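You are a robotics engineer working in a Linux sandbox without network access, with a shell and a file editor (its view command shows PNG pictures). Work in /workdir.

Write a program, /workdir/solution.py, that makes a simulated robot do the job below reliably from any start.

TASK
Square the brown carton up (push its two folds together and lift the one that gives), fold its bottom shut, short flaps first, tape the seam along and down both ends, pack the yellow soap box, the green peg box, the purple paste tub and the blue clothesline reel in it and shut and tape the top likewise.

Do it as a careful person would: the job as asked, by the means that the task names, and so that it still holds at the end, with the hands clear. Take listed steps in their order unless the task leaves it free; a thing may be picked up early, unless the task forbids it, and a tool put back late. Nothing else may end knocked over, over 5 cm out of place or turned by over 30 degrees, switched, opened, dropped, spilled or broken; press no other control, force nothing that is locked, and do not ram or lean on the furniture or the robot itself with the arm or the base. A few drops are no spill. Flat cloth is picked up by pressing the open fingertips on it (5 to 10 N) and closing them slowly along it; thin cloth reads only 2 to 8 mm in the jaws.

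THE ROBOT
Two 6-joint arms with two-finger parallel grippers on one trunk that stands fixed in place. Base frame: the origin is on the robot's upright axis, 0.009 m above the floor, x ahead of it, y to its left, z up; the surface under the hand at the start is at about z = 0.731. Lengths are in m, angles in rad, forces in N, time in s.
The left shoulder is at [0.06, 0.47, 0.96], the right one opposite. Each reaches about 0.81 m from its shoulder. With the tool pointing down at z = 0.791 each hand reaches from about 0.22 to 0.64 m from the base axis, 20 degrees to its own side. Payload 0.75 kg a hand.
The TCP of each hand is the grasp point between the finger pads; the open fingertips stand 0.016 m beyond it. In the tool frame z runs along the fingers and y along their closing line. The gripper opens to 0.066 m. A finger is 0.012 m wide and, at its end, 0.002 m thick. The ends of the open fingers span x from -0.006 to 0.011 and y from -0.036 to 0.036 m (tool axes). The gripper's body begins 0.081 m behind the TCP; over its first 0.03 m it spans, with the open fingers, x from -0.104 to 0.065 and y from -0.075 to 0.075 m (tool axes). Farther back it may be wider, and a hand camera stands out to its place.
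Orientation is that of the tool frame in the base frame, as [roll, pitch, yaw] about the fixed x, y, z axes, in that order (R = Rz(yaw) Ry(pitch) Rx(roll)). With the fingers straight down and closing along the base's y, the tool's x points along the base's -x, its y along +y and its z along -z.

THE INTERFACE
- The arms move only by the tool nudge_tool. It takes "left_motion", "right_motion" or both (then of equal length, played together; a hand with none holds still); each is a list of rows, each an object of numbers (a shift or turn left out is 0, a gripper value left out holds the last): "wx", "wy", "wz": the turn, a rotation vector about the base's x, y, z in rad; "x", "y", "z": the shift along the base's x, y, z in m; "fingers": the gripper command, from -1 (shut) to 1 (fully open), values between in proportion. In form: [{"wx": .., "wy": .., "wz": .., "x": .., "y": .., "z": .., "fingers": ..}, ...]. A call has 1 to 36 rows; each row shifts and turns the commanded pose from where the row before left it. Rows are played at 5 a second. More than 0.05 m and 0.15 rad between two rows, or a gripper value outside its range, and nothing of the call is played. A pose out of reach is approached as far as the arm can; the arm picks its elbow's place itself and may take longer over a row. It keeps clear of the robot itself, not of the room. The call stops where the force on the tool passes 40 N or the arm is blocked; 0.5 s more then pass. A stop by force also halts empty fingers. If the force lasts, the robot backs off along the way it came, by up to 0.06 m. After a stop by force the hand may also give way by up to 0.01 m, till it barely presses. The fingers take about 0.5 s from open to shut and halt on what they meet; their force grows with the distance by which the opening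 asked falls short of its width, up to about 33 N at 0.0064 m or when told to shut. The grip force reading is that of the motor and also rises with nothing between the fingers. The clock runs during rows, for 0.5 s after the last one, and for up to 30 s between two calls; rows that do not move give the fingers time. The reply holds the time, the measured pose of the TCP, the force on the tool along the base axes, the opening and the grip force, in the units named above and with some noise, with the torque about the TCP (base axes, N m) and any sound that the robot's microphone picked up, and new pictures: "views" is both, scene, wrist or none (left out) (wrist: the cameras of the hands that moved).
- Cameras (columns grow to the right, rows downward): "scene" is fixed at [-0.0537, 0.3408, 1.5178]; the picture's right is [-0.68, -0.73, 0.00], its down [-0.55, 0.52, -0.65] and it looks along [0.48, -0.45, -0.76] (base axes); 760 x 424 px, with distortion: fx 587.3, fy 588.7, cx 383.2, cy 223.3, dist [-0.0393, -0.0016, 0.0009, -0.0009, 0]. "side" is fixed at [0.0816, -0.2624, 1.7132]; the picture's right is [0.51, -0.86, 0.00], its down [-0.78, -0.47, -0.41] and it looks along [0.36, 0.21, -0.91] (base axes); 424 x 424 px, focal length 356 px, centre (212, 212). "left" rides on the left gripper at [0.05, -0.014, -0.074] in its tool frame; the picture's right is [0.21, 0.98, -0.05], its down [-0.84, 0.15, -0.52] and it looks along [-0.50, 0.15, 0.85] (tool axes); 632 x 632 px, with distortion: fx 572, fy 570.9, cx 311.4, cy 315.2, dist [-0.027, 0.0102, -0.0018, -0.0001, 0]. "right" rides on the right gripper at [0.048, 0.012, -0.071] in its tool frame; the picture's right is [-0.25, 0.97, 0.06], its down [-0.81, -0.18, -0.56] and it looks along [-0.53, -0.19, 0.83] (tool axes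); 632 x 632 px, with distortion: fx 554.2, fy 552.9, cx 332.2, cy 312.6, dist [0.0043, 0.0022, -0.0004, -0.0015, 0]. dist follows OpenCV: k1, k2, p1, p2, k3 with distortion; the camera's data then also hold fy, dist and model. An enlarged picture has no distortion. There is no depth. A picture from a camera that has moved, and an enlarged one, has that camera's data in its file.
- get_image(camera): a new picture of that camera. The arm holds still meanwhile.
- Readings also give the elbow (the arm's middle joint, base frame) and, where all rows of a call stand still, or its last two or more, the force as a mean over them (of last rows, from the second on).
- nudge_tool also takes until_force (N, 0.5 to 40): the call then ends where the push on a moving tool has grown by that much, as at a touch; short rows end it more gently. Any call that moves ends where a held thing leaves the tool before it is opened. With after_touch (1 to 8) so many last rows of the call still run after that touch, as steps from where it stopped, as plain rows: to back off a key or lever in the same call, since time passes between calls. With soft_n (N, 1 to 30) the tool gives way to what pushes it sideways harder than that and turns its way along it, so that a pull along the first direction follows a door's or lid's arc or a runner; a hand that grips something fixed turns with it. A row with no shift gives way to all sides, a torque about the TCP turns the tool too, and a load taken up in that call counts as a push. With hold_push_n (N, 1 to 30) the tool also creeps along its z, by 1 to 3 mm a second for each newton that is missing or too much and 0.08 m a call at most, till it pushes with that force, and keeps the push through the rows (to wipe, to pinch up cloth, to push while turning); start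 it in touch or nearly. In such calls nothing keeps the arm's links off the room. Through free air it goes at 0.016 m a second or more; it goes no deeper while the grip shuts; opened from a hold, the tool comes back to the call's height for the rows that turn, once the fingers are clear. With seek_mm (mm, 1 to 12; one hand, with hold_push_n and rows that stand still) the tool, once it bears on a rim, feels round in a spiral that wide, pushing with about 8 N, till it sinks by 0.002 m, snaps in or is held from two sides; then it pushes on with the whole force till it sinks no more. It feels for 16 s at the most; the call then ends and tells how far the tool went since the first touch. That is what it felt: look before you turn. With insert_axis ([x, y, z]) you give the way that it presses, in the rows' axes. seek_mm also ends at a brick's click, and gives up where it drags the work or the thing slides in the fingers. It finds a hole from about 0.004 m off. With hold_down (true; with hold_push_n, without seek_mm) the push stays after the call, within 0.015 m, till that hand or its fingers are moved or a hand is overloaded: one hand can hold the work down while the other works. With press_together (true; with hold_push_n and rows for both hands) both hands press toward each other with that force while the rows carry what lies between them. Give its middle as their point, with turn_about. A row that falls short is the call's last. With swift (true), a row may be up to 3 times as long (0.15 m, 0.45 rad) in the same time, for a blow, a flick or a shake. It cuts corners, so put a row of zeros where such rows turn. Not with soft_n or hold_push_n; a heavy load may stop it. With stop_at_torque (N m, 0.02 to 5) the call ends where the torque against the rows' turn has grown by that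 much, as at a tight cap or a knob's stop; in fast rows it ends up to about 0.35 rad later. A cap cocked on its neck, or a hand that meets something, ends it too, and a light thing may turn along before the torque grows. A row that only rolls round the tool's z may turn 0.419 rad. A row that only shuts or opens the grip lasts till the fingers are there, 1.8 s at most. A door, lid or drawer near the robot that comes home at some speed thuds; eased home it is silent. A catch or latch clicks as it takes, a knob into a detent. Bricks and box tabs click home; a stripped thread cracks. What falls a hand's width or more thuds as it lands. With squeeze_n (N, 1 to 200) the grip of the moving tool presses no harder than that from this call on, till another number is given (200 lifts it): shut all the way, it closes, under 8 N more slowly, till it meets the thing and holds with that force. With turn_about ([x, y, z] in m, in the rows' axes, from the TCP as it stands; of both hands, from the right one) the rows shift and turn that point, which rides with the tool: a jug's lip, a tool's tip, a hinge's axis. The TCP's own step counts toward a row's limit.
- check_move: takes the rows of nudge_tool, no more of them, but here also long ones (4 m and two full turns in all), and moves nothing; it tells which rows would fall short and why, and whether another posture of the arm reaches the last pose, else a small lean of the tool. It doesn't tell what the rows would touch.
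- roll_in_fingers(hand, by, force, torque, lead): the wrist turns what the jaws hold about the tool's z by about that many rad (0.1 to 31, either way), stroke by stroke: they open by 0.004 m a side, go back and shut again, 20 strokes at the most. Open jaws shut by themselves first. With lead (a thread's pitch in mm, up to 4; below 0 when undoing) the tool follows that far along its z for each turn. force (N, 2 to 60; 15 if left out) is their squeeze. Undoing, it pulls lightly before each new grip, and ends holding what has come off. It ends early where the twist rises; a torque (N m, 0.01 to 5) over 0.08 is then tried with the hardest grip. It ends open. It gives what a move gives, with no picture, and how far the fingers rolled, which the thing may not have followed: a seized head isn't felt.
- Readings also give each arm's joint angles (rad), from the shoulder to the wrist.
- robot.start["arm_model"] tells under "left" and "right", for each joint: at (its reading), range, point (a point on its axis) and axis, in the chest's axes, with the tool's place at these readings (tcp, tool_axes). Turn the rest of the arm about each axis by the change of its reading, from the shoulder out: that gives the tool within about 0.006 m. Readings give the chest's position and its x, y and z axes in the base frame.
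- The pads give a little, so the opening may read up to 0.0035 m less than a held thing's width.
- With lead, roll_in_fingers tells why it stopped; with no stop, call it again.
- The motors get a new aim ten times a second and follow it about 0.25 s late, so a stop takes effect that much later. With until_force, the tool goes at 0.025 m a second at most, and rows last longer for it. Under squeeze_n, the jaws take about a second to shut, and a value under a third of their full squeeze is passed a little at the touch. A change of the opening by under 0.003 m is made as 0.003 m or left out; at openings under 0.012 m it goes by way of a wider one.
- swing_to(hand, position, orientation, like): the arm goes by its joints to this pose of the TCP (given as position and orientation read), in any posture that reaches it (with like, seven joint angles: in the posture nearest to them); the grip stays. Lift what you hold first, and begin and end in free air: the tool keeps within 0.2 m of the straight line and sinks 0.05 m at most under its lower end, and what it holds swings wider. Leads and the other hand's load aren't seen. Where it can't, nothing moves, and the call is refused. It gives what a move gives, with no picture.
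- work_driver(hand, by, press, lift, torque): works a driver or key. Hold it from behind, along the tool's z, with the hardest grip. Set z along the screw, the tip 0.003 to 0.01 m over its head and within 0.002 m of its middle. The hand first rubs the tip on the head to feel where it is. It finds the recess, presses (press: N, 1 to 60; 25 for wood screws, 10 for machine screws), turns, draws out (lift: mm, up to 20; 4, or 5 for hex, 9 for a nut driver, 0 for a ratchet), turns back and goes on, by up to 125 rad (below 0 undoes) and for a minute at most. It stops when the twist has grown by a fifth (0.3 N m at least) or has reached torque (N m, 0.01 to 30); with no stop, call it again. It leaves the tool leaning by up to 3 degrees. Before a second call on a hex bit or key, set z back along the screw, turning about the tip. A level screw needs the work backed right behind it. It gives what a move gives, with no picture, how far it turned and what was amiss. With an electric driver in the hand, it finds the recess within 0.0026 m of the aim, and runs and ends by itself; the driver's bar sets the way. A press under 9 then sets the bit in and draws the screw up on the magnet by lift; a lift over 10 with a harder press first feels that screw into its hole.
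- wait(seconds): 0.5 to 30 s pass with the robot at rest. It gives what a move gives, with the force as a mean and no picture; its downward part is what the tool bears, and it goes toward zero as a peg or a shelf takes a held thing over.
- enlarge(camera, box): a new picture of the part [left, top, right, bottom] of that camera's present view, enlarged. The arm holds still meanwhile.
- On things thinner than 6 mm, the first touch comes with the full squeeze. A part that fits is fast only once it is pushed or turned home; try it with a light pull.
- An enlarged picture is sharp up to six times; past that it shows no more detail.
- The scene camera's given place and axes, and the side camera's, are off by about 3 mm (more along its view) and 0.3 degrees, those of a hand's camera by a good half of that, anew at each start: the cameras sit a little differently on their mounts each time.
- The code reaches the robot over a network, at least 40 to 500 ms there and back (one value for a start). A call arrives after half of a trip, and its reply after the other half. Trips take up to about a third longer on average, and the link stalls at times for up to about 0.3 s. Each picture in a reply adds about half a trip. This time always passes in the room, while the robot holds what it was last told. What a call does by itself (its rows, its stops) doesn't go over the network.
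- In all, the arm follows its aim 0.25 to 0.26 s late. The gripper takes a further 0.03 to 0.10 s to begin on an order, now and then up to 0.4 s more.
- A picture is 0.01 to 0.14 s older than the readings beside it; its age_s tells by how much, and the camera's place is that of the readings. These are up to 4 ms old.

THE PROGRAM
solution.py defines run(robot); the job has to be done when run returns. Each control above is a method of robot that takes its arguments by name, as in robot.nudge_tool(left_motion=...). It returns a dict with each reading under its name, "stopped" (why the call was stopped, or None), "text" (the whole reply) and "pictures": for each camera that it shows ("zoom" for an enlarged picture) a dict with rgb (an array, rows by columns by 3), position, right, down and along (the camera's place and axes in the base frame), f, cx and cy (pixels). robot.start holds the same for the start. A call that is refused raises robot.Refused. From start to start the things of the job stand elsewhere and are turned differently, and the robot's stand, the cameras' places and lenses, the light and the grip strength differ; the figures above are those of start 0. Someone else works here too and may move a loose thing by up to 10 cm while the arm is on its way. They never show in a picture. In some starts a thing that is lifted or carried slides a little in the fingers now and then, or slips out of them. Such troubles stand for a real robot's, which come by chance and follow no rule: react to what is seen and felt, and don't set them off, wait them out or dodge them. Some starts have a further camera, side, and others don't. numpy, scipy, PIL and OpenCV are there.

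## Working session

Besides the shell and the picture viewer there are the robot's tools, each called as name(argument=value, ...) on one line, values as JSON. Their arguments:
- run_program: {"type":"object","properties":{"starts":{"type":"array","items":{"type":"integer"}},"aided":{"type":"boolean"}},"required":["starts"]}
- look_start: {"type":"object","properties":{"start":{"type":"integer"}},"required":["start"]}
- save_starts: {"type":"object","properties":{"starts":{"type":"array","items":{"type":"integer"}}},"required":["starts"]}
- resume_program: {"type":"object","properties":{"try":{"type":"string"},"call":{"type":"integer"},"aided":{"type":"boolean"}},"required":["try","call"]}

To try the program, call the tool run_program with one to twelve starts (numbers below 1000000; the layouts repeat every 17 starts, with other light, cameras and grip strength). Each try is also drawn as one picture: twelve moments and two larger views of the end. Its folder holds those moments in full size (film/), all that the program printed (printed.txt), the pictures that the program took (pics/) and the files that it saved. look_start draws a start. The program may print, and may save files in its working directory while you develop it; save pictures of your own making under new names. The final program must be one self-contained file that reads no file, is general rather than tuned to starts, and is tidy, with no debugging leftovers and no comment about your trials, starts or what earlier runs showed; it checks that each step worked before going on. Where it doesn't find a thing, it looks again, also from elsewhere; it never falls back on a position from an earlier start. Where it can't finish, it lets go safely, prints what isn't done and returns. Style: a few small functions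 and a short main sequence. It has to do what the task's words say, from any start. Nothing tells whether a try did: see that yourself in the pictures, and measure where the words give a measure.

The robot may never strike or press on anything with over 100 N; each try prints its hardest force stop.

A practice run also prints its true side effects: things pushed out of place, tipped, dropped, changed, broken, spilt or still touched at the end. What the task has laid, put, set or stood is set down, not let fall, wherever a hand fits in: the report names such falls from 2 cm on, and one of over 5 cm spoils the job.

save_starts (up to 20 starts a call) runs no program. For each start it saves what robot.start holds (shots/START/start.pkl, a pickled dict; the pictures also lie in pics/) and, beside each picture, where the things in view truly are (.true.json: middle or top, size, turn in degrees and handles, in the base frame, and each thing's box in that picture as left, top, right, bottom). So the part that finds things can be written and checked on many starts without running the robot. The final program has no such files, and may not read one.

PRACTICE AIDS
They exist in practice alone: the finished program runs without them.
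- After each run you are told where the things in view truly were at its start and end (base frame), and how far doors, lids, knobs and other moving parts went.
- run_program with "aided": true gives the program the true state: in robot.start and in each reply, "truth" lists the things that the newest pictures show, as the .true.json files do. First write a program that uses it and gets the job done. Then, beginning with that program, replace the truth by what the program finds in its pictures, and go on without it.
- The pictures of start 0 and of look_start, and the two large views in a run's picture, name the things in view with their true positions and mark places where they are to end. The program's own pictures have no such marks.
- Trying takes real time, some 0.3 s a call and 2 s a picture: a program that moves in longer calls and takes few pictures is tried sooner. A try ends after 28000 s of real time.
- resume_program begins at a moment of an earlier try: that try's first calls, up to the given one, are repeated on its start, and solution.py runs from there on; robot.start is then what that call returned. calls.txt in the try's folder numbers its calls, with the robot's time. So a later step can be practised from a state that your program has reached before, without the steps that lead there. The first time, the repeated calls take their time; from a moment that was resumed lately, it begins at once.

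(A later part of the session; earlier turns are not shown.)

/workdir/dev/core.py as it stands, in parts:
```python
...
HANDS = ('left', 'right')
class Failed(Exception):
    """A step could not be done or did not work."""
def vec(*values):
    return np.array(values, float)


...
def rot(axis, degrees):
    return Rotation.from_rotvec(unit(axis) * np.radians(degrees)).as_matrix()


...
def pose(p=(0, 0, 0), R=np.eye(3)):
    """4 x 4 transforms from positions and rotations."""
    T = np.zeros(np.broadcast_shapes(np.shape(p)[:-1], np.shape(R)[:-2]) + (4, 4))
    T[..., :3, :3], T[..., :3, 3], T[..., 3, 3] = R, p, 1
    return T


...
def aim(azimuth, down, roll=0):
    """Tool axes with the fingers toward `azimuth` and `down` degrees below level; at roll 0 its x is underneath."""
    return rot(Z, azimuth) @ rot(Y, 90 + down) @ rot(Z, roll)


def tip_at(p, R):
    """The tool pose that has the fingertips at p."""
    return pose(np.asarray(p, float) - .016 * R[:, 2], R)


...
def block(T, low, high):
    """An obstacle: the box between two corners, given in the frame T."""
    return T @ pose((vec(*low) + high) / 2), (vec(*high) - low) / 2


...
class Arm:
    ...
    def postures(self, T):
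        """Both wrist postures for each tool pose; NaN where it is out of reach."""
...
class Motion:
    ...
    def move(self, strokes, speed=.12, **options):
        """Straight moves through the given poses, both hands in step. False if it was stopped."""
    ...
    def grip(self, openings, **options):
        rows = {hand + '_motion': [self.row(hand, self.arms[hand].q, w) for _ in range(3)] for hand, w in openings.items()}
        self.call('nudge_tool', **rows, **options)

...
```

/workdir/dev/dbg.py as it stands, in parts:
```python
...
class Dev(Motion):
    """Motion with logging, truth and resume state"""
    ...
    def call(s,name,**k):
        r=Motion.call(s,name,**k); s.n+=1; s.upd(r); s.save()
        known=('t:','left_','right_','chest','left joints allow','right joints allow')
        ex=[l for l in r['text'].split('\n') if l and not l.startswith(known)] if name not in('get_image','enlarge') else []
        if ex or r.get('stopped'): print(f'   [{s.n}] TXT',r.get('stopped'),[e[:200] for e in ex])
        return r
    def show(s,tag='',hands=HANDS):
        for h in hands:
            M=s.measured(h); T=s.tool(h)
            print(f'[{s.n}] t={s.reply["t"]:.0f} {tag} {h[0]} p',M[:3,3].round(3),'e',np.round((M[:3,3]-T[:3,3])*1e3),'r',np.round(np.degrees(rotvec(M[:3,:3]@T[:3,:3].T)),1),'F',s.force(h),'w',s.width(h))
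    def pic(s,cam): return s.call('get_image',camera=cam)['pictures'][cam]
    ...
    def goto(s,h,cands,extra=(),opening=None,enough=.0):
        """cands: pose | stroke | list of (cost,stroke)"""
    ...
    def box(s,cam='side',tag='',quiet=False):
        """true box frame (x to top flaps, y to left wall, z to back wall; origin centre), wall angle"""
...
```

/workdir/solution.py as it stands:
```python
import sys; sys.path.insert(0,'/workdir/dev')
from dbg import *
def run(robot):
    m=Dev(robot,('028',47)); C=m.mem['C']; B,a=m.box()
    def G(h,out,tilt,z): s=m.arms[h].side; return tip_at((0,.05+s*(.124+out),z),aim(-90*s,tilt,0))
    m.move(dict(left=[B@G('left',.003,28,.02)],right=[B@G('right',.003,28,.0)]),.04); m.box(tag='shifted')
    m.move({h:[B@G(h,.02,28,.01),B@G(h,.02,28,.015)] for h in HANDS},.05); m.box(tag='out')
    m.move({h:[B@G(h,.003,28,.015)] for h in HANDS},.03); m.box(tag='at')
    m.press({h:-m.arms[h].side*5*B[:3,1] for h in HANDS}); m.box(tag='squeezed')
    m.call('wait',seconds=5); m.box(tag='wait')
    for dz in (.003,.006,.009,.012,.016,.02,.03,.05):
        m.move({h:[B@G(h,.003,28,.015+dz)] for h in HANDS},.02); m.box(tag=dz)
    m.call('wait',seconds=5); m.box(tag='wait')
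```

View /workdir/pics/layouts.png

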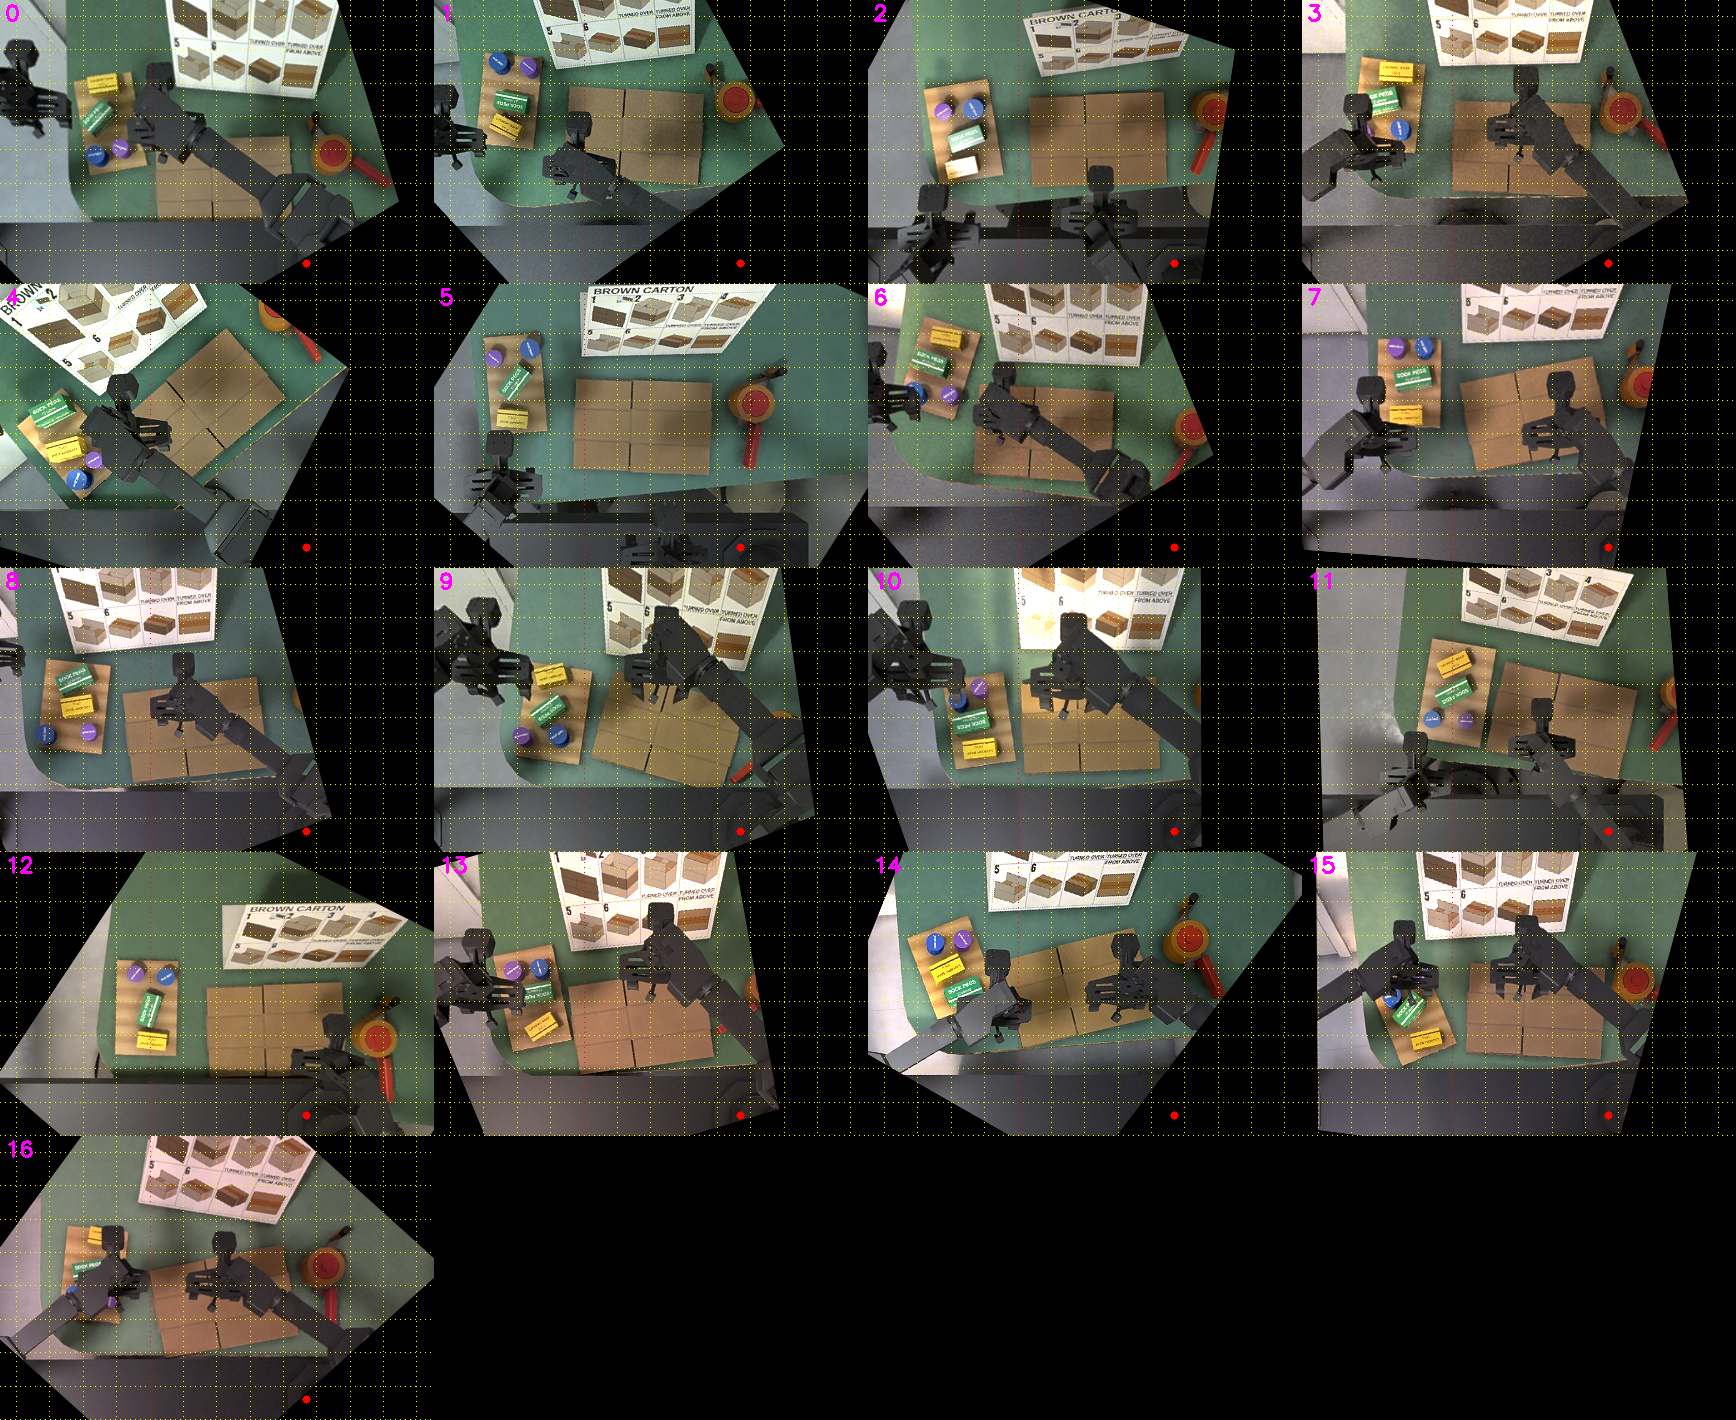

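View /workdir/runs/030_start5/film.png

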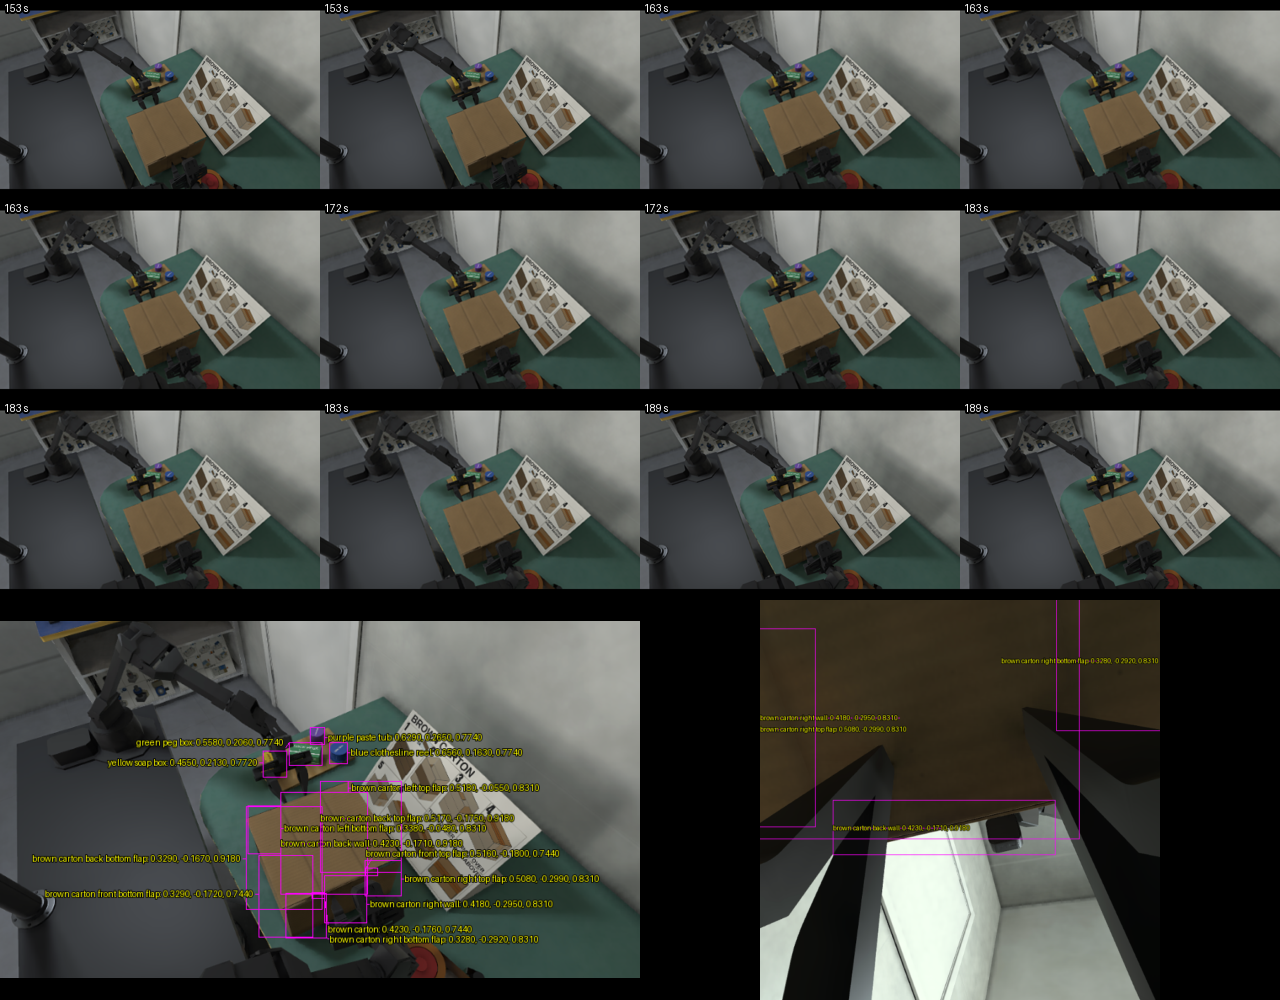

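```bash
cd /workdir && cat runs/027_start5/solution.py; cat runs/023_start5/solution.py; cat runs/025_start5/solution.py; cat dev/m dev/mont.py; cat dev/lib.py | head -120
```

```text
import sys; sys.path.insert(0,'/workdir/dev')
from dbg import *
def run(robot):
    m=Dev(robot,('025',26)); C=m.mem['C']; R=C[:3,:3]
    P=lambda x,y,z,R: C@tip_at((x,y,z),R)
    RR=lambda l:aim(90,l,90)
    arc=lambda a,r=.17,l=70: P(0,-.24-r*np.cos(np.radians(a)),.008+r*np.sin(np.radians(a)),RR(l))
    m.move(dict(right=[arc(a) for a in np.linspace(105,129,6)]),.06,push=dict(right=R@vec(0,0,-8))); m.box(tag='over')
    m.call('wait',seconds=30); m.call('wait',seconds=30); m.box(tag='over')
    m.move(dict(right=[arc(a) for a in range(125,94,-5)]),.06,push=dict(right=R@vec(0,0,-5)))
    m.move(dict(right=[arc(90,.2)]),.02,push=dict(right=0*Z)); B,a=m.box(tag='free')
    bx=[block(B,(-.137,-.16,-.09),(.137,.16,.09))]
    zc=.02; yc=-zc/np.tan(np.radians(a))
    def G(h,out,tilt): s=m.arms[h].side; return tip_at((0,yc+s*(.124+out),zc),aim(-90*s,tilt,0))
    B1=pose(B[:3,3]+.1*Z,B[:3,:3]); roll=[B1@pose(R=rot(Y,r)) for r in (0,30,60,90)]; tl=(28,14,0,-14)
    B2=roll[-1].copy(); B2[2,3]=C[2,3]+.137
    for h in HANDS: m.goto(h,[pose(.08*Z)@B@G(h,.03,28),B@G(h,.03,28),B@G(h,0,28)]+[T@G(h,0,t) for T,t in zip(roll,tl)]+[B2@G(h,0,tl[-1])],bx,.045)
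    m.move({h:[B@G(h,.03,28)] for h in HANDS}); m.move({h:[B@G(h,.002,28)] for h in HANDS},.05); m.box(tag='at')
    m.press({h:-m.arms[h].side*7*B[:3,1] for h in HANDS}); m.box(tag='squeezed')
    m.move({h:[B1@G(h,.002,28)] for h in HANDS}); m.box(tag='lifted')
    m.move({h:[T@G(h,.002,t) for T,t in zip(roll,tl)] for h in HANDS},.08); m.box(tag='rolled')
    m.move({h:[B2@G(h,.002,tl[-1])] for h in HANDS},.04); m.box(tag='down')
    m.press({h:0*Z for h in HANDS}); m.move({h:[B2@G(h,.03,tl[-1])] for h in HANDS},.05,views='scene'); m.box(tag='free')
import sys; sys.path.insert(0,'/workdir/dev')
from dbg import *
def run(robot):
    m=Dev(robot,('022',6)); c=m.T['brown carton']; C=m.mem['C']=pose((.429,-.085,.742),rot(Z,-2)); R=C[:3,:3]
    P=lambda x,y,z,R: C@tip_at((x,y,z),R)
    def look(tag=''):
        m.pic('side'); t=m.T['brown carton']; a=180-m.T['brown carton back wall']['now']; print('  ',m.n,tag,'a',round(a,1),'tilt',t['tilt'],(place(np.linalg.inv(C),t['centre'])*1e3).round(),m.tips(C)); return a
    RL=aim(-90,70,-90); RR=lambda l:aim(90,l,90)
    m.move(dict(left=[P(0,.128,.03,RL),P(0,.128,.001,RL)],right=[P(0,-.3,.03,RR(74)),P(0,-.3,.001,RR(74))]),.04); look('down')
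    m.move(dict(right=[P(0,-.3,.012,RR(74)),P(0,-.285,.012,RR(74))]),.05); look('at')
    m.press(dict(left=R@vec(0,-8,-2),right=R@vec(0,8,0))); look('8N')
    m.move(dict(right=[P(0,-.284,.04,RR(70)),P(0,-.284,.04,RR(48))]),.05); look('lean')
    for F in (14,20,26):
        m.press(dict(left=R@vec(0,-F,-2),right=R@vec(0,F,0)))
        if look(F)>6: break
    else: return
    arc=lambda a,dy=0,l=48: P(0,-.115+dy-.172*np.cos(np.radians(a)),.006+.172*np.sin(np.radians(a)),RR(l))
    m.move(dict(right=[arc(a) for a in range(15,41,5)]),.05); look(40)
    m.move(dict(right=[arc(a,-(a-40)*.0025,55) for a in range(45,81,5)],left=[P(0,.128-(a-40)*.0025,.003,aim(-90,70-(a-40)*.5,-90)) for a in range(45,81,5)]),.06,push=dict(left=R@vec(0,-10,0),right=R@vec(0,10,-3))); look(80)
    m.call('wait',seconds=30); look('30s')
    m.move(dict(right=[arc(90,-.1,70)]),.05,push=dict(right=R@vec(0,7,-14)),views='both'); look(90)
import sys; sys.path.insert(0,'/workdir/dev')
from dbg import *
def run(robot):
    m=Dev(robot,('023',24)); C=m.mem['C']; R=C[:3,:3]
    P=lambda x,y,z,R: C@tip_at((x,y,z),R)
    def look(tag=''):
        m.pic('side'); t=m.T['brown carton']; a=180-m.T['brown carton back wall']['now']; print('  ',m.n,tag,'a',round(a,1),'tilt',t['tilt'],(place(np.linalg.inv(C),t['centre'])*1e3).round(),m.tips(C)); return a
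    RR=lambda l:aim(90,l,90)
    arc=lambda a,r=.17,l=70: P(0,-.24-r*np.cos(np.radians(a)),.008+r*np.sin(np.radians(a)),RR(l))
    m.move(dict(left=[P(0,.04,.06,aim(-90,45,-90)),P(0,.1,.15,aim(-90,45,-90)),P(0,.2,.25,aim(-90,50,-90))],right=[arc(100)]),push=dict(left=0*Z,right=R@vec(0,2,-14))); look('leftgone')
    for top in (125,150,170):
        m.move(dict(right=[arc(a) for a in range(105,top+1,5)]),.06,push=dict(right=R@vec(0,0,-8))); look(top)
        m.move(dict(right=[arc(a) for a in range(top,94,-5)]),.06,push=dict(right=R@vec(0,0,-5))); look('back')
        m.move(dict(right=[arc(90,.2)]),.02,push=dict(right=0*Z)); a=look('free')
        m.call('wait',seconds=20); a=look('20s')
        if a>85: break
        m.move(dict(right=[arc(a,.2),arc(a,.171)]),.06); m.press(dict(right=R@vec(0,10*np.cos(np.radians(a)),-10*np.sin(np.radians(a)))))
        m.move(dict(right=[arc(x) for x in np.linspace(a,100,6)]),.06,push=dict(right=R@vec(0,2,-14))); look(100)
#!/bin/bash
# m cols scale [glob...] : montage of newest run's pictures into pics/a.png
d=$(ls -d /workdir/runs/* | tail -1); [ -n "$R" ] && d=$(ls -d /workdir/runs/$R* | tail -1); cd $d/pics; c=$1; s=$2; shift; shift
if [ $# -eq 0 ]; then f=$(ls *.png | grep -v '^000'); else f=$(ls $@); fi
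python3 /workdir/dev/mont.py /workdir/pics/a.png $c $s $f
import sys,cv2,numpy as np
out=sys.argv[1]; cols=int(sys.argv[2]); sc=float(sys.argv[3]); fs=sys.argv[4:]
ims=[cv2.imread(f) for f in fs]
ims=[cv2.resize(i,None,fx=sc,fy=sc,interpolation=cv2.INTER_AREA if sc<1 else cv2.INTER_CUBIC) for i in ims]
h=max(i.shape[0] for i in ims); w=max(i.shape[1] for i in ims)
rows=(len(ims)+cols-1)//cols
M=np.zeros((rows*h,cols*w,3),np.uint8)
for k,i in enumerate(ims):
    i=i.copy(); cv2.putText(i,'/'.join(fs[k].split('/')[-3:]).replace('pics/','').replace('.png',''),(3,12),0,0.4,(0,255,255),1)
    M[k//cols*h:k//cols*h+i.shape[0],k%cols*w:k%cols*w+i.shape[1]]=i
cv2.imwrite(out,M)
import numpy as np, pickle, os, cv2
from scipy.spatial.transform import Rotation as Rot
np.set_printoptions(precision=4,suppress=True,linewidth=200)
A=lambda *a: np.array(a,float)
def unit(v): v=np.asarray(v,float); return v/np.linalg.norm(v)
def rot(axis,deg): return Rot.from_rotvec(unit(axis)*np.radians(deg)).as_matrix()
X,Y,Z=np.eye(3)
def frame(z,y):
    z=unit(z); y=unit(np.asarray(y,float)-z*np.dot(y,z)); return np.column_stack([np.cross(y,z),y,z])
def framex(z,x):
    z=unit(z); x=unit(np.asarray(x,float)-z*np.dot(x,z)); return np.column_stack([x,np.cross(z,x),z])
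def aim(az,down,roll=0):
    """tool pointing toward azimuth az, `down` degrees below level; roll 0: tool x on the underside"""
    return rot(Z,az)@rot(Y,90+down)@rot(Z,roll)
def rv(R): return Rot.from_matrix(R).as_rotvec()
SH={'left':A(.06,.47,.96),'right':A(.06,-.47,.96)}
class Bot:
    def __init__(s,robot,state=None):
        s.r=robot; s.last=robot.start; s.n=0
        s.cmd={h:s.meas(h) for h in SH}; s.T={}; s.mem={}
        if state:
            d=pickle.load(open(state,'rb')); s.cmd=d['cmd']; s.n=d['n']; s.T=d['T']; s.mem=d.get('mem',{})
        s.upd(robot.start)
    def upd(s,r):
        for t in r.get('truth') or []: s.T[t['name']]=dict(t,n=s.n)
    def call(s,name,**k):
        r=getattr(s.r,name)(**k); s.n+=1
        if 'left_position' in r: s.last=r
        s.upd(r); s.save(); return r
    def save(s):
        os.makedirs('st',exist_ok=True); pickle.dump(dict(cmd=s.cmd,n=s.n,T=s.T,mem=s.mem,last={k:v for k,v in s.last.items() if k!='pictures'}),open(f'st/{s.n}.pkl','wb'))
    def meas(s,h): return np.array(s.last[h+'_position']),Rot.from_euler('xyz',s.last[h+'_orientation']).as_matrix()
    def F(s,h): return np.array(s.last[h+'_ft_force'])
    def show(s,tag='',hands=SH):
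        for h in hands:
            p,R=s.meas(h)
            print(f'[{s.n}] t={s.last["t"]} {tag} {h[0]} p',p,'e',np.round((p-s.cmd[h][0])*1e3,1),'r',np.round(np.degrees(rv(R@s.cmd[h][1].T)),1),'F',s.F(h),'w',s.last[h+'_grip_width'],s.last[h+'_finger_force'],s.last['stopped'] or '')
        known=('t:','left_','right_','chest','left joints allow','right joints allow')
        ex=[l for l in s.last['text'].split('\n') if not l.startswith(known)]
        if ex: print('    TXT',ex)
    def go(s,left=None,right=None,v=.04,w=.13,dq=.2,quiet=False,**k):
        """each: list of (p,R,grip) waypoints (None keeps)"""
        W={h:(x if isinstance(x,list) else [x]) for h,x in (('left',left),('right',right)) if x is not None}
        n=max(len(x) for x in W.values()); cur={h:s.cmd[h] for h in W}; rows={h:[] for h in W}; poses={h:[] for h in W}
        q={h:ikn(h,*s.cmd[h],np.delete(s.last[h+'_joint angles'],2)) for h in W}
        for i in range(n):
            seg={};m=1
            for h in W:
                wp=tuple(W[h][i]) if i<len(W[h]) else ()
                p,R,g=(wp+(None,)*3)[:3]
                p=cur[h][0] if p is None else np.array(p,float); R=cur[h][1] if R is None else R
                d=p-cur[h][0]; a=rv(R@cur[h][1].T); seg[h]=(d,a,g,cur[h]); cur[h]=(p,R)
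                m=max(m,int(np.ceil(np.linalg.norm(d)/v-1e-9)),int(np.ceil(np.linalg.norm(a)/w-1e-9)))
            u=0
            while u<1-1e-9:
                du=min(1/m,1-u)
                for it in range(7):
                    P={h:(c[0]+d*(u+du),Rot.from_rotvec(a*(u+du)).as_matrix()@c[1]) for h,(d,a,g,c) in seg.items()}
                    Q={h:ikn(h,*P[h],q[h]) for h in W}
                    if max(np.abs(Q[h]-q[h]).max() for h in W)<dq or it==6: break
                    du/=2
                q=Q; u+=du
                for h,(d,a,g,c) in seg.items():
                    row=dict(zip(('x','y','z','wx','wy','wz'),map(float,np.r_[d,a]*du)))
                    if g is not None: row['fingers']=float(g)
                    rows[h].append(row); poses[h].append(P[h])
        N=len(next(iter(rows.values())))
        for a in range(0,N,36):
            kk=dict(k)
            if a+36<N: kk.pop('views',None)
            r=s.call('nudge_tool',**{h+'_motion':rows[h][a:a+36] for h in W},**kk)
            for h in W: s.cmd[h]=poses[h][min(N,a+36)-1]
            if r['stopped'] or 'hold_push_n' in k or 'soft_n' in k:
                for h in W: s.cmd[h]=s.meas(h)
            s.save()
            if 'out of reach' in r['text'] or (r['stopped'] and 'as was asked' not in r['stopped']):
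                s.show('ABORT',W); print([r[h+'_joint angles'] for h in W]); raise SystemExit
            if r['stopped']: break
        if not quiet: s.show('',W)
        return r
    def swing(s,h,p,R,like=None):
        k={} if like is None else dict(like=list(map(float,like)))
        r=s.call('swing_to',hand=h,position=list(map(float,p)),orientation=list(map(float,Rot.from_matrix(R).as_euler('xyz'))),**k)
        s.cmd[h]=(np.array(p,float),R) if not r['stopped'] else s.meas(h); s.save(); s.show('swing',[h]); return r
    def pic(s,cam): return s.call('get_image',camera=cam)['pictures'][cam]
    def zoom(s,cam,box): return s.call('enlarge',camera=cam,box=[int(x) for x in box])['pictures']['zoom']
    def carton(s):
        o=[]
        for k,t in s.T.items():
            if t['n']!=s.n: continue
            if 'now' in t: o.append(f"{k[13:].replace(' flap','').replace('bottom','B').replace('top','T')}={t['now']:.0f}")
            elif k in('brown carton','brown carton inside') or 'tape' in k: o.append(f"{k}:{t.get('centre',t.get('top'))} y{t['yaw']} t{t.get('tilt')}")
        print('    ',s.n,'; '.join(sorted(o)))
def K(c): return np.array([[c['f'],0,c['cx']],[0,c.get('fy',c['f']),c['cy']],[0,0,1.]])
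def CR(c): return np.array([c['right'],c['down'],c['along']],float)
def proj(c,P):
    P=np.atleast_2d(P); q=(P-np.array(c['position']))@CR(c).T
    return cv2.projectPoints(q,np.zeros(3),np.zeros(3),K(c),np.array(c.get('dist',np.zeros(5)),float))[0].reshape(-1,2)
def rays(c,uv):
    n=cv2.undistortPoints(np.array(uv,float).reshape(-1,1,2),K(c),np.array(c.get('dist',np.zeros(5)),float)).reshape(-1,2)
    return np.c_[n,np.ones(len(n))]@CR(c)
def onz(c,uv,z):
    d=rays(c,uv); p=np.array(c['position']); return p+d*((z-p[2])/d[:,2:3])
import json
def load(f):
    f=f.replace('.png','').replace('.json',''); c=json.load(open(f+'.json')); c['rgb']=cv2.imread(f+'.png')[:,:,::-1].copy(); return c
def ortho(c,x0,x1,y0,y1,z,res=.001):
    xs=np.arange(x1,x0,-res); ys=np.arange(y1,y0,-res); P=np.stack(np.broadcast_arrays(xs[:,None],ys[None],z),-1)
    uv=proj(c,P.reshape(-1,3)).reshape(len(xs),len(ys),2).astype(np.float32)
    return cv2.remap(c['rgb'],uv[...,0],uv[...,1],cv2.INTER_LINEAR)
def imsave(f,im): cv2.imwrite(f,np.ascontiguousarray(im[:,:,::-1]))
LIM=np.array([[-3.054,3.054],[-1.815,1.2217],[.035,3.106],[-3.054,3.054],[-1.8326,2.199],[-3.054,3.054]])
SG={'left':A(-1,1,1,-1,1,-1),'right':np.ones(6)}
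def Rz(a): c,s=np.cos(a),np.sin(a); return np.array([[c,-s,0],[s,c,0],[0,0,1.]])
def Ry(a): c,s=np.cos(a),np.sin(a); return np.array([[c,0,s],[0,1.,0],[-s,0,c]])
def fk(h,q):
    q=np.array(q,float); q=(np.delete(q,2) if len(q)==7 else q)*SG[h]
    e=SH[h]+Rz(q[0])@Ry(q[1]+.1966)@Z*.3058; F=Rz(q[0])@Ry(q[1]+q[2]); w=e+F@Z*.3; R=F@Rz(q[3])@Ry(q[4])@Rz(q[5])
    return w+R@Z*.1998,R,e,w
def ik(h,p,R,flip=False):
```

```bash
cd /workdir && cat > solution.py <<'EOF'
import sys; sys.path.insert(0,'/workdir/dev')
from dbg import *
def run(robot):
    m=Dev(robot,('027',34)); C=m.mem['C']; B,a=m.box(); zt=C[2,3]
    bx=[block(B,(-.137,-.13,-.09),(.137,.13,.09))]
    def G(phi,back=0,roll=90): return pose((-.0505,0,.087),rot(Y,phi))@pose((-.062-back,0,0),aim(0,0,roll))
    def Bt(th,up): return pose((B[0,3],B[1,3]+.06*th/90,zt+up+.1355*np.sin(np.radians(th))+.089*abs(np.cos(np.radians(th)))),B[:3,:3]@rot(Y,th))
    cands=[(0,[B@pose(-.012*Z)@G(20,.06,r),B@pose(-.012*Z)@G(20,0,r),Bt(20,.01)@G(0,0,r),Bt(45,.02)@G(3,0,r),Bt(70,.03)@G(6,0,r),Bt(90,.05)@G(8,0,r),Bt(90,0)@G(0,0,r),Bt(90,0)@G(0,.06,r)]) for r in (90,-90)]
    st=m.goto('right',cands,bx,.05)
    m.move(dict(right=st[1:2]),.06); m.box(tag='at'); m.pic('right')
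    m.grip(dict(right=0)); m.box(tag='shut'); m.show()
    for i in range(2,7):
        m.move(dict(right=st[i:i+1]),.06); m.box(tag=i)
    m.grip(dict(right=.04)); m.move(dict(right=st[7:]),.06,views='scene'); m.box(tag='free')
EOF
python3 dev/dry.py 5 027 34
```

```text
   35  a 91.7 [ 0.422 -0.209  0.828] x [ 1.    0.   -0.02] y [-0.    1.   -0.03] | l[ 12 326 149] F[ 2 -1 -2] r[  -5 -117  113] F[-0  1 -4]Traceback (most recent call last):
  File "/workdir/dev/dry.py", line 37, in <module>
    runpy.run_path('/workdir/solution.py')['run'](Fake(int(sys.argv[1]),sys.argv[2:] or None))
    ~~~~~~~~~~~~~~~~~~~~~~~~~~~~~~~~~~~~~~~~~~~~~^^^^^^^^^^^^^^^^^^^^^^^^^^^^^^^^^^^^^^^^^^^^^
  File "/workdir/solution.py", line 9, in run
    st=m.goto('right',cands,bx,.05)
  File "/workdir/dev/dbg.py", line 68, in goto
    if path is None: raise Failed('unreachable '+h)
                     ^^^^^^^^^^^^^^^^^^^^^^^^^^^^^^
core.Failed: unreachable right
```

```bash
cd /workdir && python3 - <<'EOF'
import re
s=open('dev/dbg.py').read()
s=s.replace("""        if path is None: raise Failed('unreachable '+h)""","""        if path is None:
            for c,st in cands[:2]: print(s.arms[h].postures(np.array(st))[:,0].round(2))
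            raise Failed('unreachable '+h)""")
open('dev/dbg.py','w').write(s)
EOF
python3 dev/dry.py 5 027 34 2>&1 | head -20
```

```text
   35  a 91.7 [ 0.422 -0.209  0.828] x [ 1.    0.   -0.02] y [-0.    1.   -0.03] | l[ 12 326 149] F[ 2 -1 -2] r[  -5 -117  113] F[-0  1 -4]
[[ 1.52  0.07  2.4  -1.36  1.26 -2.32]
 [ 1.32  0.16  2.39 -1.55  1.13 -2.25]
 [ 1.22  0.01  2.23 -1.46  1.09 -2.61]
 [ 0.94  0.05  1.66 -0.66  1.09  2.71]
 [ 0.71  0.49  0.86 -0.17  1.64  2.25]
 [ 0.59  0.83  0.43  0.07   nan  2.19]
 [ 0.63  0.88  0.43 -0.02   nan  2.19]
 [ 0.63  0.79  0.43 -0.02   nan  2.19]]
[[ 1.52  0.07  2.4  -1.36  1.26  0.83]
 [ 1.32  0.16  2.39 -1.55  1.13  0.89]
 [ 1.22  0.01  2.23 -1.46  1.09  0.54]
 [ 0.94  0.05  1.66 -0.66  1.09 -0.43]
 [ 0.71  0.49  0.86 -0.17  1.64 -0.89]
 [ 0.59  0.83  0.43  0.07   nan -0.95]
 [ 0.63  0.88  0.43 -0.02   nan -0.95]
 [ 0.63  0.79  0.43 -0.02   nan -0.95]]
Traceback (most recent call last):
  File "/workdir/dev/dry.py", line 37, in <module>
    runpy.run_path('/workdir/solution.py')['run'](Fake(int(sys.argv[1]),sys.argv[2:] or None))
```

```bash
cd /workdir && sed -i 's/@pose((-.062-back,0,0),aim(0,0,roll))/@pose((-.062,0,0),aim(45,0,roll))@pose(-back*Z)/; s/Bt(90,.05)/Bt(90,.025)/' solution.py && python3 dev/dry.py 5 027 34 2>&1 | cut -c1-200| head -20
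```

```text
   35  a 91.7 [ 0.422 -0.209  0.828] x [ 1.    0.   -0.02] y [-0.    1.   -0.03] | l[ 12 326 149] F[ 2 -1 -2] r[  -5 -117  113] F[-0  1 -4]
   goto right cand [1] cost 1.55 [ 0.78 -0.26  2.93 -0.05 -0.81 -1.3 ] [ 0.31  0.43  1.24 -2.39 -1.3   1.75]
   40 at a 91.7 [ 0.422 -0.209  0.828] x [ 1.    0.   -0.02] y [-0.    1.   -0.03] | l[ 12 326 149] F[ 2 -1 -2] r[-96  17  94] F[-0  1 -4]
   43 shut a 91.7 [ 0.422 -0.209  0.828] x [ 1.    0.   -0.02] y [-0.    1.   -0.03] | l[ 12 326 149] F[ 2 -1 -2] r[-96  17  94] F[-0  1 -4]
[43] t=153  l p [0.435 0.127 0.99 ] e [ -2.   1. -15.] r [ 1.1  1.6 -0.1] F [ 1.6 -1.3 -2. ] w 0.0
[43] t=153  r p [ 0.316 -0.203  0.926] e [ 1.  3. -0.] r [-0.  -0.2  0.3] F [-0.5  0.9 -4. ] w 0.0
   45 2 a 91.7 [ 0.422 -0.209  0.828] x [ 1.    0.   -0.02] y [-0.    1.   -0.03] | l[ 12 326 149] F[ 2 -1 -2] r[-60  28 177] F[-0  1 -4]
   47 3 a 91.7 [ 0.422 -0.209  0.828] x [ 1.    0.   -0.02] y [-0.    1.   -0.03] | l[ 12 326 149] F[ 2 -1 -2] r[ -2  45 226] F[-0  1 -4]
   49 4 a 91.7 [ 0.422 -0.209  0.828] x [ 1.    0.   -0.02] y [-0.    1.   -0.03] | l[ 12 326 149] F[ 2 -1 -2] r[ 58  61 225] F[-0  1 -4]
   51 5 a 91.7 [ 0.422 -0.209  0.828] x [ 1.    0.   -0.02] y [-0.    1.   -0.03] | l[ 12 326 149] F[ 2 -1 -2] r[ 99  73 171] F[-0  1 -4]
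   53 6 a 91.7 [ 0.422 -0.209  0.828] x [ 1.    0.   -0.02] y [-0.    1.   -0.03] | l[ 12 326 149] F[ 2 -1 -2] r[ 86  76 150] F[-0  1 -4]
   56 free a 91.7 [ 0.422 -0.209  0.828] x [ 1.    0.   -0.02] y [-0.    1.   -0.03] | l[ 12 326 149] F[ 2 -1 -2] r[ 92  31 199] F[-0  1 -4]
```

```bash
cd /workdir && sed -i 's/aim(45,0,roll)/aim(25,0,roll)/; s/for r in (90,-90)/for r in (-90,)/; s/-.062,0,0/-.068,0,0/' solution.py && python3 dev/dry.py 5 027 34 2>&1 | grep -i 'goto\|error\|fail\|nan'
```

```text
   goto right cand [0] cost 2.23 [ 1.38 -0.22  2.77 -1.92  0.93  1.11] [ 0.45  0.57  0.82  0.37  1.58 -1.08]
```

resume_program(try="027_start5", call=34, aided=true)

```text
start 5: the program ran to its end; ended at 174 s after 22 calls; force stops 0; side effects: none; picture: runs/031_start5/film.png
truly, at the start (base frame, m): brown carton middle [0.429, -0.085, 0.744], turned -92.0 degrees; yellow soap box middle [0.455, 0.213, 0.772], turned 85.0 degrees; brown carton inside top [0.385, -0.084, 0.831], turned -92.0 degrees; green peg box middle [0.558, 0.206, 0.774], turned -37.0 degrees; purple paste tub middle [0.629, 0.265, 0.774], turned 51.0 degrees; blue clothesline reel middle [0.656, 0.163, 0.774], turned 21.0 degrees; goods board middle [0.553, 0.207, 0.749], turned -85.0 degrees; brown carton left bottom flap middle [0.341, -0.047, 0.751], turned to 0.0 degrees (shut 90.0, open 0.0); brown carton front bottom flap middle [0.336, -0.082, 0.744], turned to 0.0 degrees (shut 90.0, open 0.0); brown carton back bottom flap middle [0.329, -0.252, 0.754], turned to 0.0 degrees (shut 90.0, open 0.0); brown carton left wall middle [0.431, -0.05, 0.751], turned to 2.0 degrees (shut 90.0, open 0.0); brown carton right bottom flap middle [0.332, -0.287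, 0.747], turned to -0.0 degrees (shut 90.0, open 0.0); brown carton back wall middle [0.423, -0.255, 0.754], turned to 178.0 degrees (shut 90.0, open 0.0); brown carton left top flap middle [0.52, -0.054, 0.751], turned to 0.0 degrees (shut 90.0, open 0.0); brown carton front top flap middle [0.523, -0.089, 0.744], turned to 0.0 degrees (shut 90.0, open 0.0); brown carton back top flap middle [0.517, -0.259, 0.754], turned to 0.0 degrees (shut 90.0, open 0.0)
truly, at the end (base frame, m): brown carton middle [0.336, -0.153, 0.879], turned -92.0 degrees; yellow soap box middle [0.455, 0.213, 0.772], turned 85.0 degrees; brown carton inside top [0.423, -0.156, 0.923], turned -92.0 degrees; green peg box middle [0.558, 0.206, 0.774], turned -37.0 degrees; purple paste tub middle [0.629, 0.265, 0.774], turned 51.0 degrees; blue clothesline reel middle [0.656, 0.163, 0.774], turned 21.0 degrees; brown carton back bottom flap middle [0.509, -0.163, 0.973], turned to 0.2 degrees (shut 90.0, open 0.0); brown carton right bottom flap middle [0.418, -0.279, 0.969], turned to 0.0 degrees (shut 90.0, open 0.0); brown carton left bottom flap middle [0.428, -0.036, 0.969], turned to -0.0 degrees (shut 90.0, open 0.0); brown carton back wall middle [0.51, -0.163, 0.879], turned to 91.1 degrees (shut 90.0, open 0.0); brown carton front bottom flap middle [0.336, -0.153, 0.973], turned to 0.0 degrees (shut 90.0, open 0.0); brown carton left wall middle [0.428, -0.036, 0.879], turned to 88.9 degrees (shut 90.0, open 0.0); brown carton right wall middle [0.418, -0.279, 0.879], turned to 88.9 degrees (shut 90.0, open 0.0); brown carton back top flap middle [0.509, -0.163, 0.785], turned to 1.1 degrees (shut 90.0, open 0.0); brown carton left top flap middle [0.428, -0.036, 0.789], turned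 to -0.0 degrees (shut 90.0, open 0.0); brown carton right top flap middle [0.418, -0.279, 0.789], turned to -0.0 degrees (shut 90.0, open 0.0)
truly, parts that move: brown carton left bottom flap turns from 90 (shut) to 0 (open) degrees: 0 at the start, 0 to 0 on the way, -0 at the end; brown carton front bottom flap turns from 90 (shut) to 0 (open) degrees: 0 at the start, 0 to 0 on the way, 0 at the end; brown carton back bottom flap turns from 90 (shut) to 0 (open) degrees: 0 at the start, -11.6 to 0.2 on the way, 0.2 at the end; brown carton left wall turns from 90 (shut) to 0 (open) degrees: 2 at the start, 2 to 134 on the way, 88.9 at the end; brown carton right bottom flap turns from 90 (shut) to 0 (open) degrees: -0 at the start, -0 to -0 on the way, 0 at the end; brown carton back wall turns from 90 (shut) to 0 (open) degrees: 178 at the start, 46 to 178 on the way, 91.1 at the end; brown carton left top flap turns from 90 (shut) to 0 (open) degrees: 0 at the start, 0 to 0 on the way, -0 at the end; brown carton front top flap turns from 90 (shut) to 0 (open) degrees: 0 at the start, 0 to 1.3 on the way, 1.3 at the end
   35  a 91.7 [ 0.422 -0.216  0.831] x [ 1.   -0.03  0.  ] y [0.03 1.   0.  ] | l[  3 333 158] F[ 2 -1 -2] r[   3 -108  118] F[-1 -0 -4]
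   goto right cand [0] cost 0.62 [ 1.43 -0.19  2.79 -1.91  1.01  1.18] [ 0.42  0.47  0.99  0.39  1.48 -1.11]
   40 at a 91.7 [ 0.422 -0.216  0.831] x [ 1.   -0.03  0.  ] y [0.03 1.   0.  ] | l[  4 333 158] F[ 2 -0 -2] r[-101    8   94] F[-2 -2  1]
   43 shut a 92.1 [ 0.426 -0.214  0.831] x [ 1.   -0.04 -0.  ] y [ 0.04  1.   -0.  ] B: f0 b-12 l-0 T: f1 b0 l-0 r-0 | l[ -4 331 158] F[ 1 -1 -2] r[-103    8   99] F[-1 -1  4]
[43] t=155  l p [0.436 0.127 1.002] e [-0.  2. -3.] r [ 0.2  0.4 -0.2] F [ 0.9 -1.4 -1.8] w 0.0
[43] t=155  r p [ 0.309 -0.209  0.934] e [2. 4. 5.] r [ 0.3 -1.2  0.3] F [-1.2 -0.8  3.5] w 0.0042
   45 2 a 90.2 [ 0.421 -0.203  0.879] x [ 0.93 -0.05 -0.35] y [0.05 1.   0.  ] | l[ -3 320 110] F[ 2 -1 -3] r[-68   6 121] F[-1  1 -4]
   47 3 a 89.4 [ 0.417 -0.187  0.917] x [ 0.67 -0.05 -0.75] y [ 0.05  1.   -0.01] | l[  3 305  72] F[ 3 -1 -2] r[ -5   8 141] F[-4 -3 -4]
   49 4 a 89.3 [ 0.416 -0.171  0.929] x [ 0.28 -0.03 -0.96] y [ 0.04  1.   -0.02] | l[  8 289  60] F[ 2 -1 -2] r[ 57   8 130] F[-6 -4 -5]
   51 5 a 89.3 [ 0.416 -0.158  0.904] x [-0.07 -0.02 -1.  ] y [ 0.04  1.   -0.02] B: f0 b-3 l-0 r0 T: b0 l-0 r-0 | l[  9 276  85] F[ 2 -2 -2] r[100   8 103] F[-10  -4  -4]
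   53 6 a 89.0 [ 0.422 -0.157  0.88 ] x [ 0. -0. -1.] y [ 0.04  1.   -0.  ] | l[  2 275 110] F[ 2 -2 -3] r[ 89   6 111] F[6 1 5]
   56 free a 88.9 [ 0.423 -0.158  0.879] x [ 0.  0. -1.] y [0.04 1.   0.  ] | l[  1 275 110] F[ 2 -1 -2] r[ 85 -16 155] F[-1  1 -3]
```

```bash
cd /workdir
cat >> dev/dbg.py <<'EOF'
    def stand(s,tag='',cam='side'):
        """frame of standing box: origin on table, y along length (to the left), z up"""
        B,a=s.box(cam,tag); y=B[:3,1]*np.sign(B[1,1]); return pose((B[0,3],B[1,3],s.mem['C'][2,3]),rot(Z,np.degrees(np.arctan2(-y[0],y[1]))))
EOF
cat > solution.py <<'EOF'
import sys; sys.path.insert(0,'/workdir/dev')
from dbg import *
def run(robot):
    m=Dev(robot,('031',56)); S=m.stand()
    bx=[block(S,(-.09,-.125,0),(.09,.125,.275))]
    def F(h,a,off=.005,r=.06):
        s=m.arms[h].side; p=vec(0,.12*s,.1835)+rot(X,s*a)@vec(0,s*off,r)
        return S@tip_at(p,aim(-90*s,np.interp(a,(0,90,130),(20,45,70)),0))
    for h in HANDS: m.goto(h,[F(h,0,.04)]+[F(h,a) for a in (0,45,90)],bx,.04)
    m.move({h:[F(h,0)] for h in HANDS},.05); m.box(tag=0)
    for a0 in (0,30,60):
        m.move({h:[F(h,a0+a) for a in (10,20,30)] for h in HANDS},.05); m.box(tag=a0+30)
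    m.move({h:[F(h,a) for a in range(80,-1,-10)] for h in HANDS},.08); m.box(tag='back')
    m.call('wait',seconds=20); m.box(tag='20s')
    m.move({h:[F(h,a) for a in range(10,91,10)] for h in HANDS},.08); m.box(tag=90)
    m.move(dict(right=[F('right',a) for a in range(100,131,10)]),.04); m.box(tag=130)
    m.call('wait',seconds=30); m.call('wait',seconds=30); m.box(tag='60s')
    m.move(dict(right=[F('right',a) for a in range(120,89,-10)]),.06);
    m.move({h:[F(h,a) for a in range(80,-1,-10)] for h in HANDS},.08); m.box(tag='back')
    m.call('wait',seconds=30); m.box(tag='30s')
EOF
python3 dev/dry.py 5 031 56 2>&1 | grep -i 'goto\|error\|fail\|nan'
```

```text
   goto left cand [0] cost 0.11 [-0.62  0.5   1.54 -1.49  0.88  1.9 ] [-0.84  0.85  0.82 -0.63  0.94  0.98]
   goto right cand [0] cost 0.05 [-0.15  0.25  1.95  1.21  1.48 -2.21] [ 0.25  0.23  1.88  0.93  1.03 -1.82]
```

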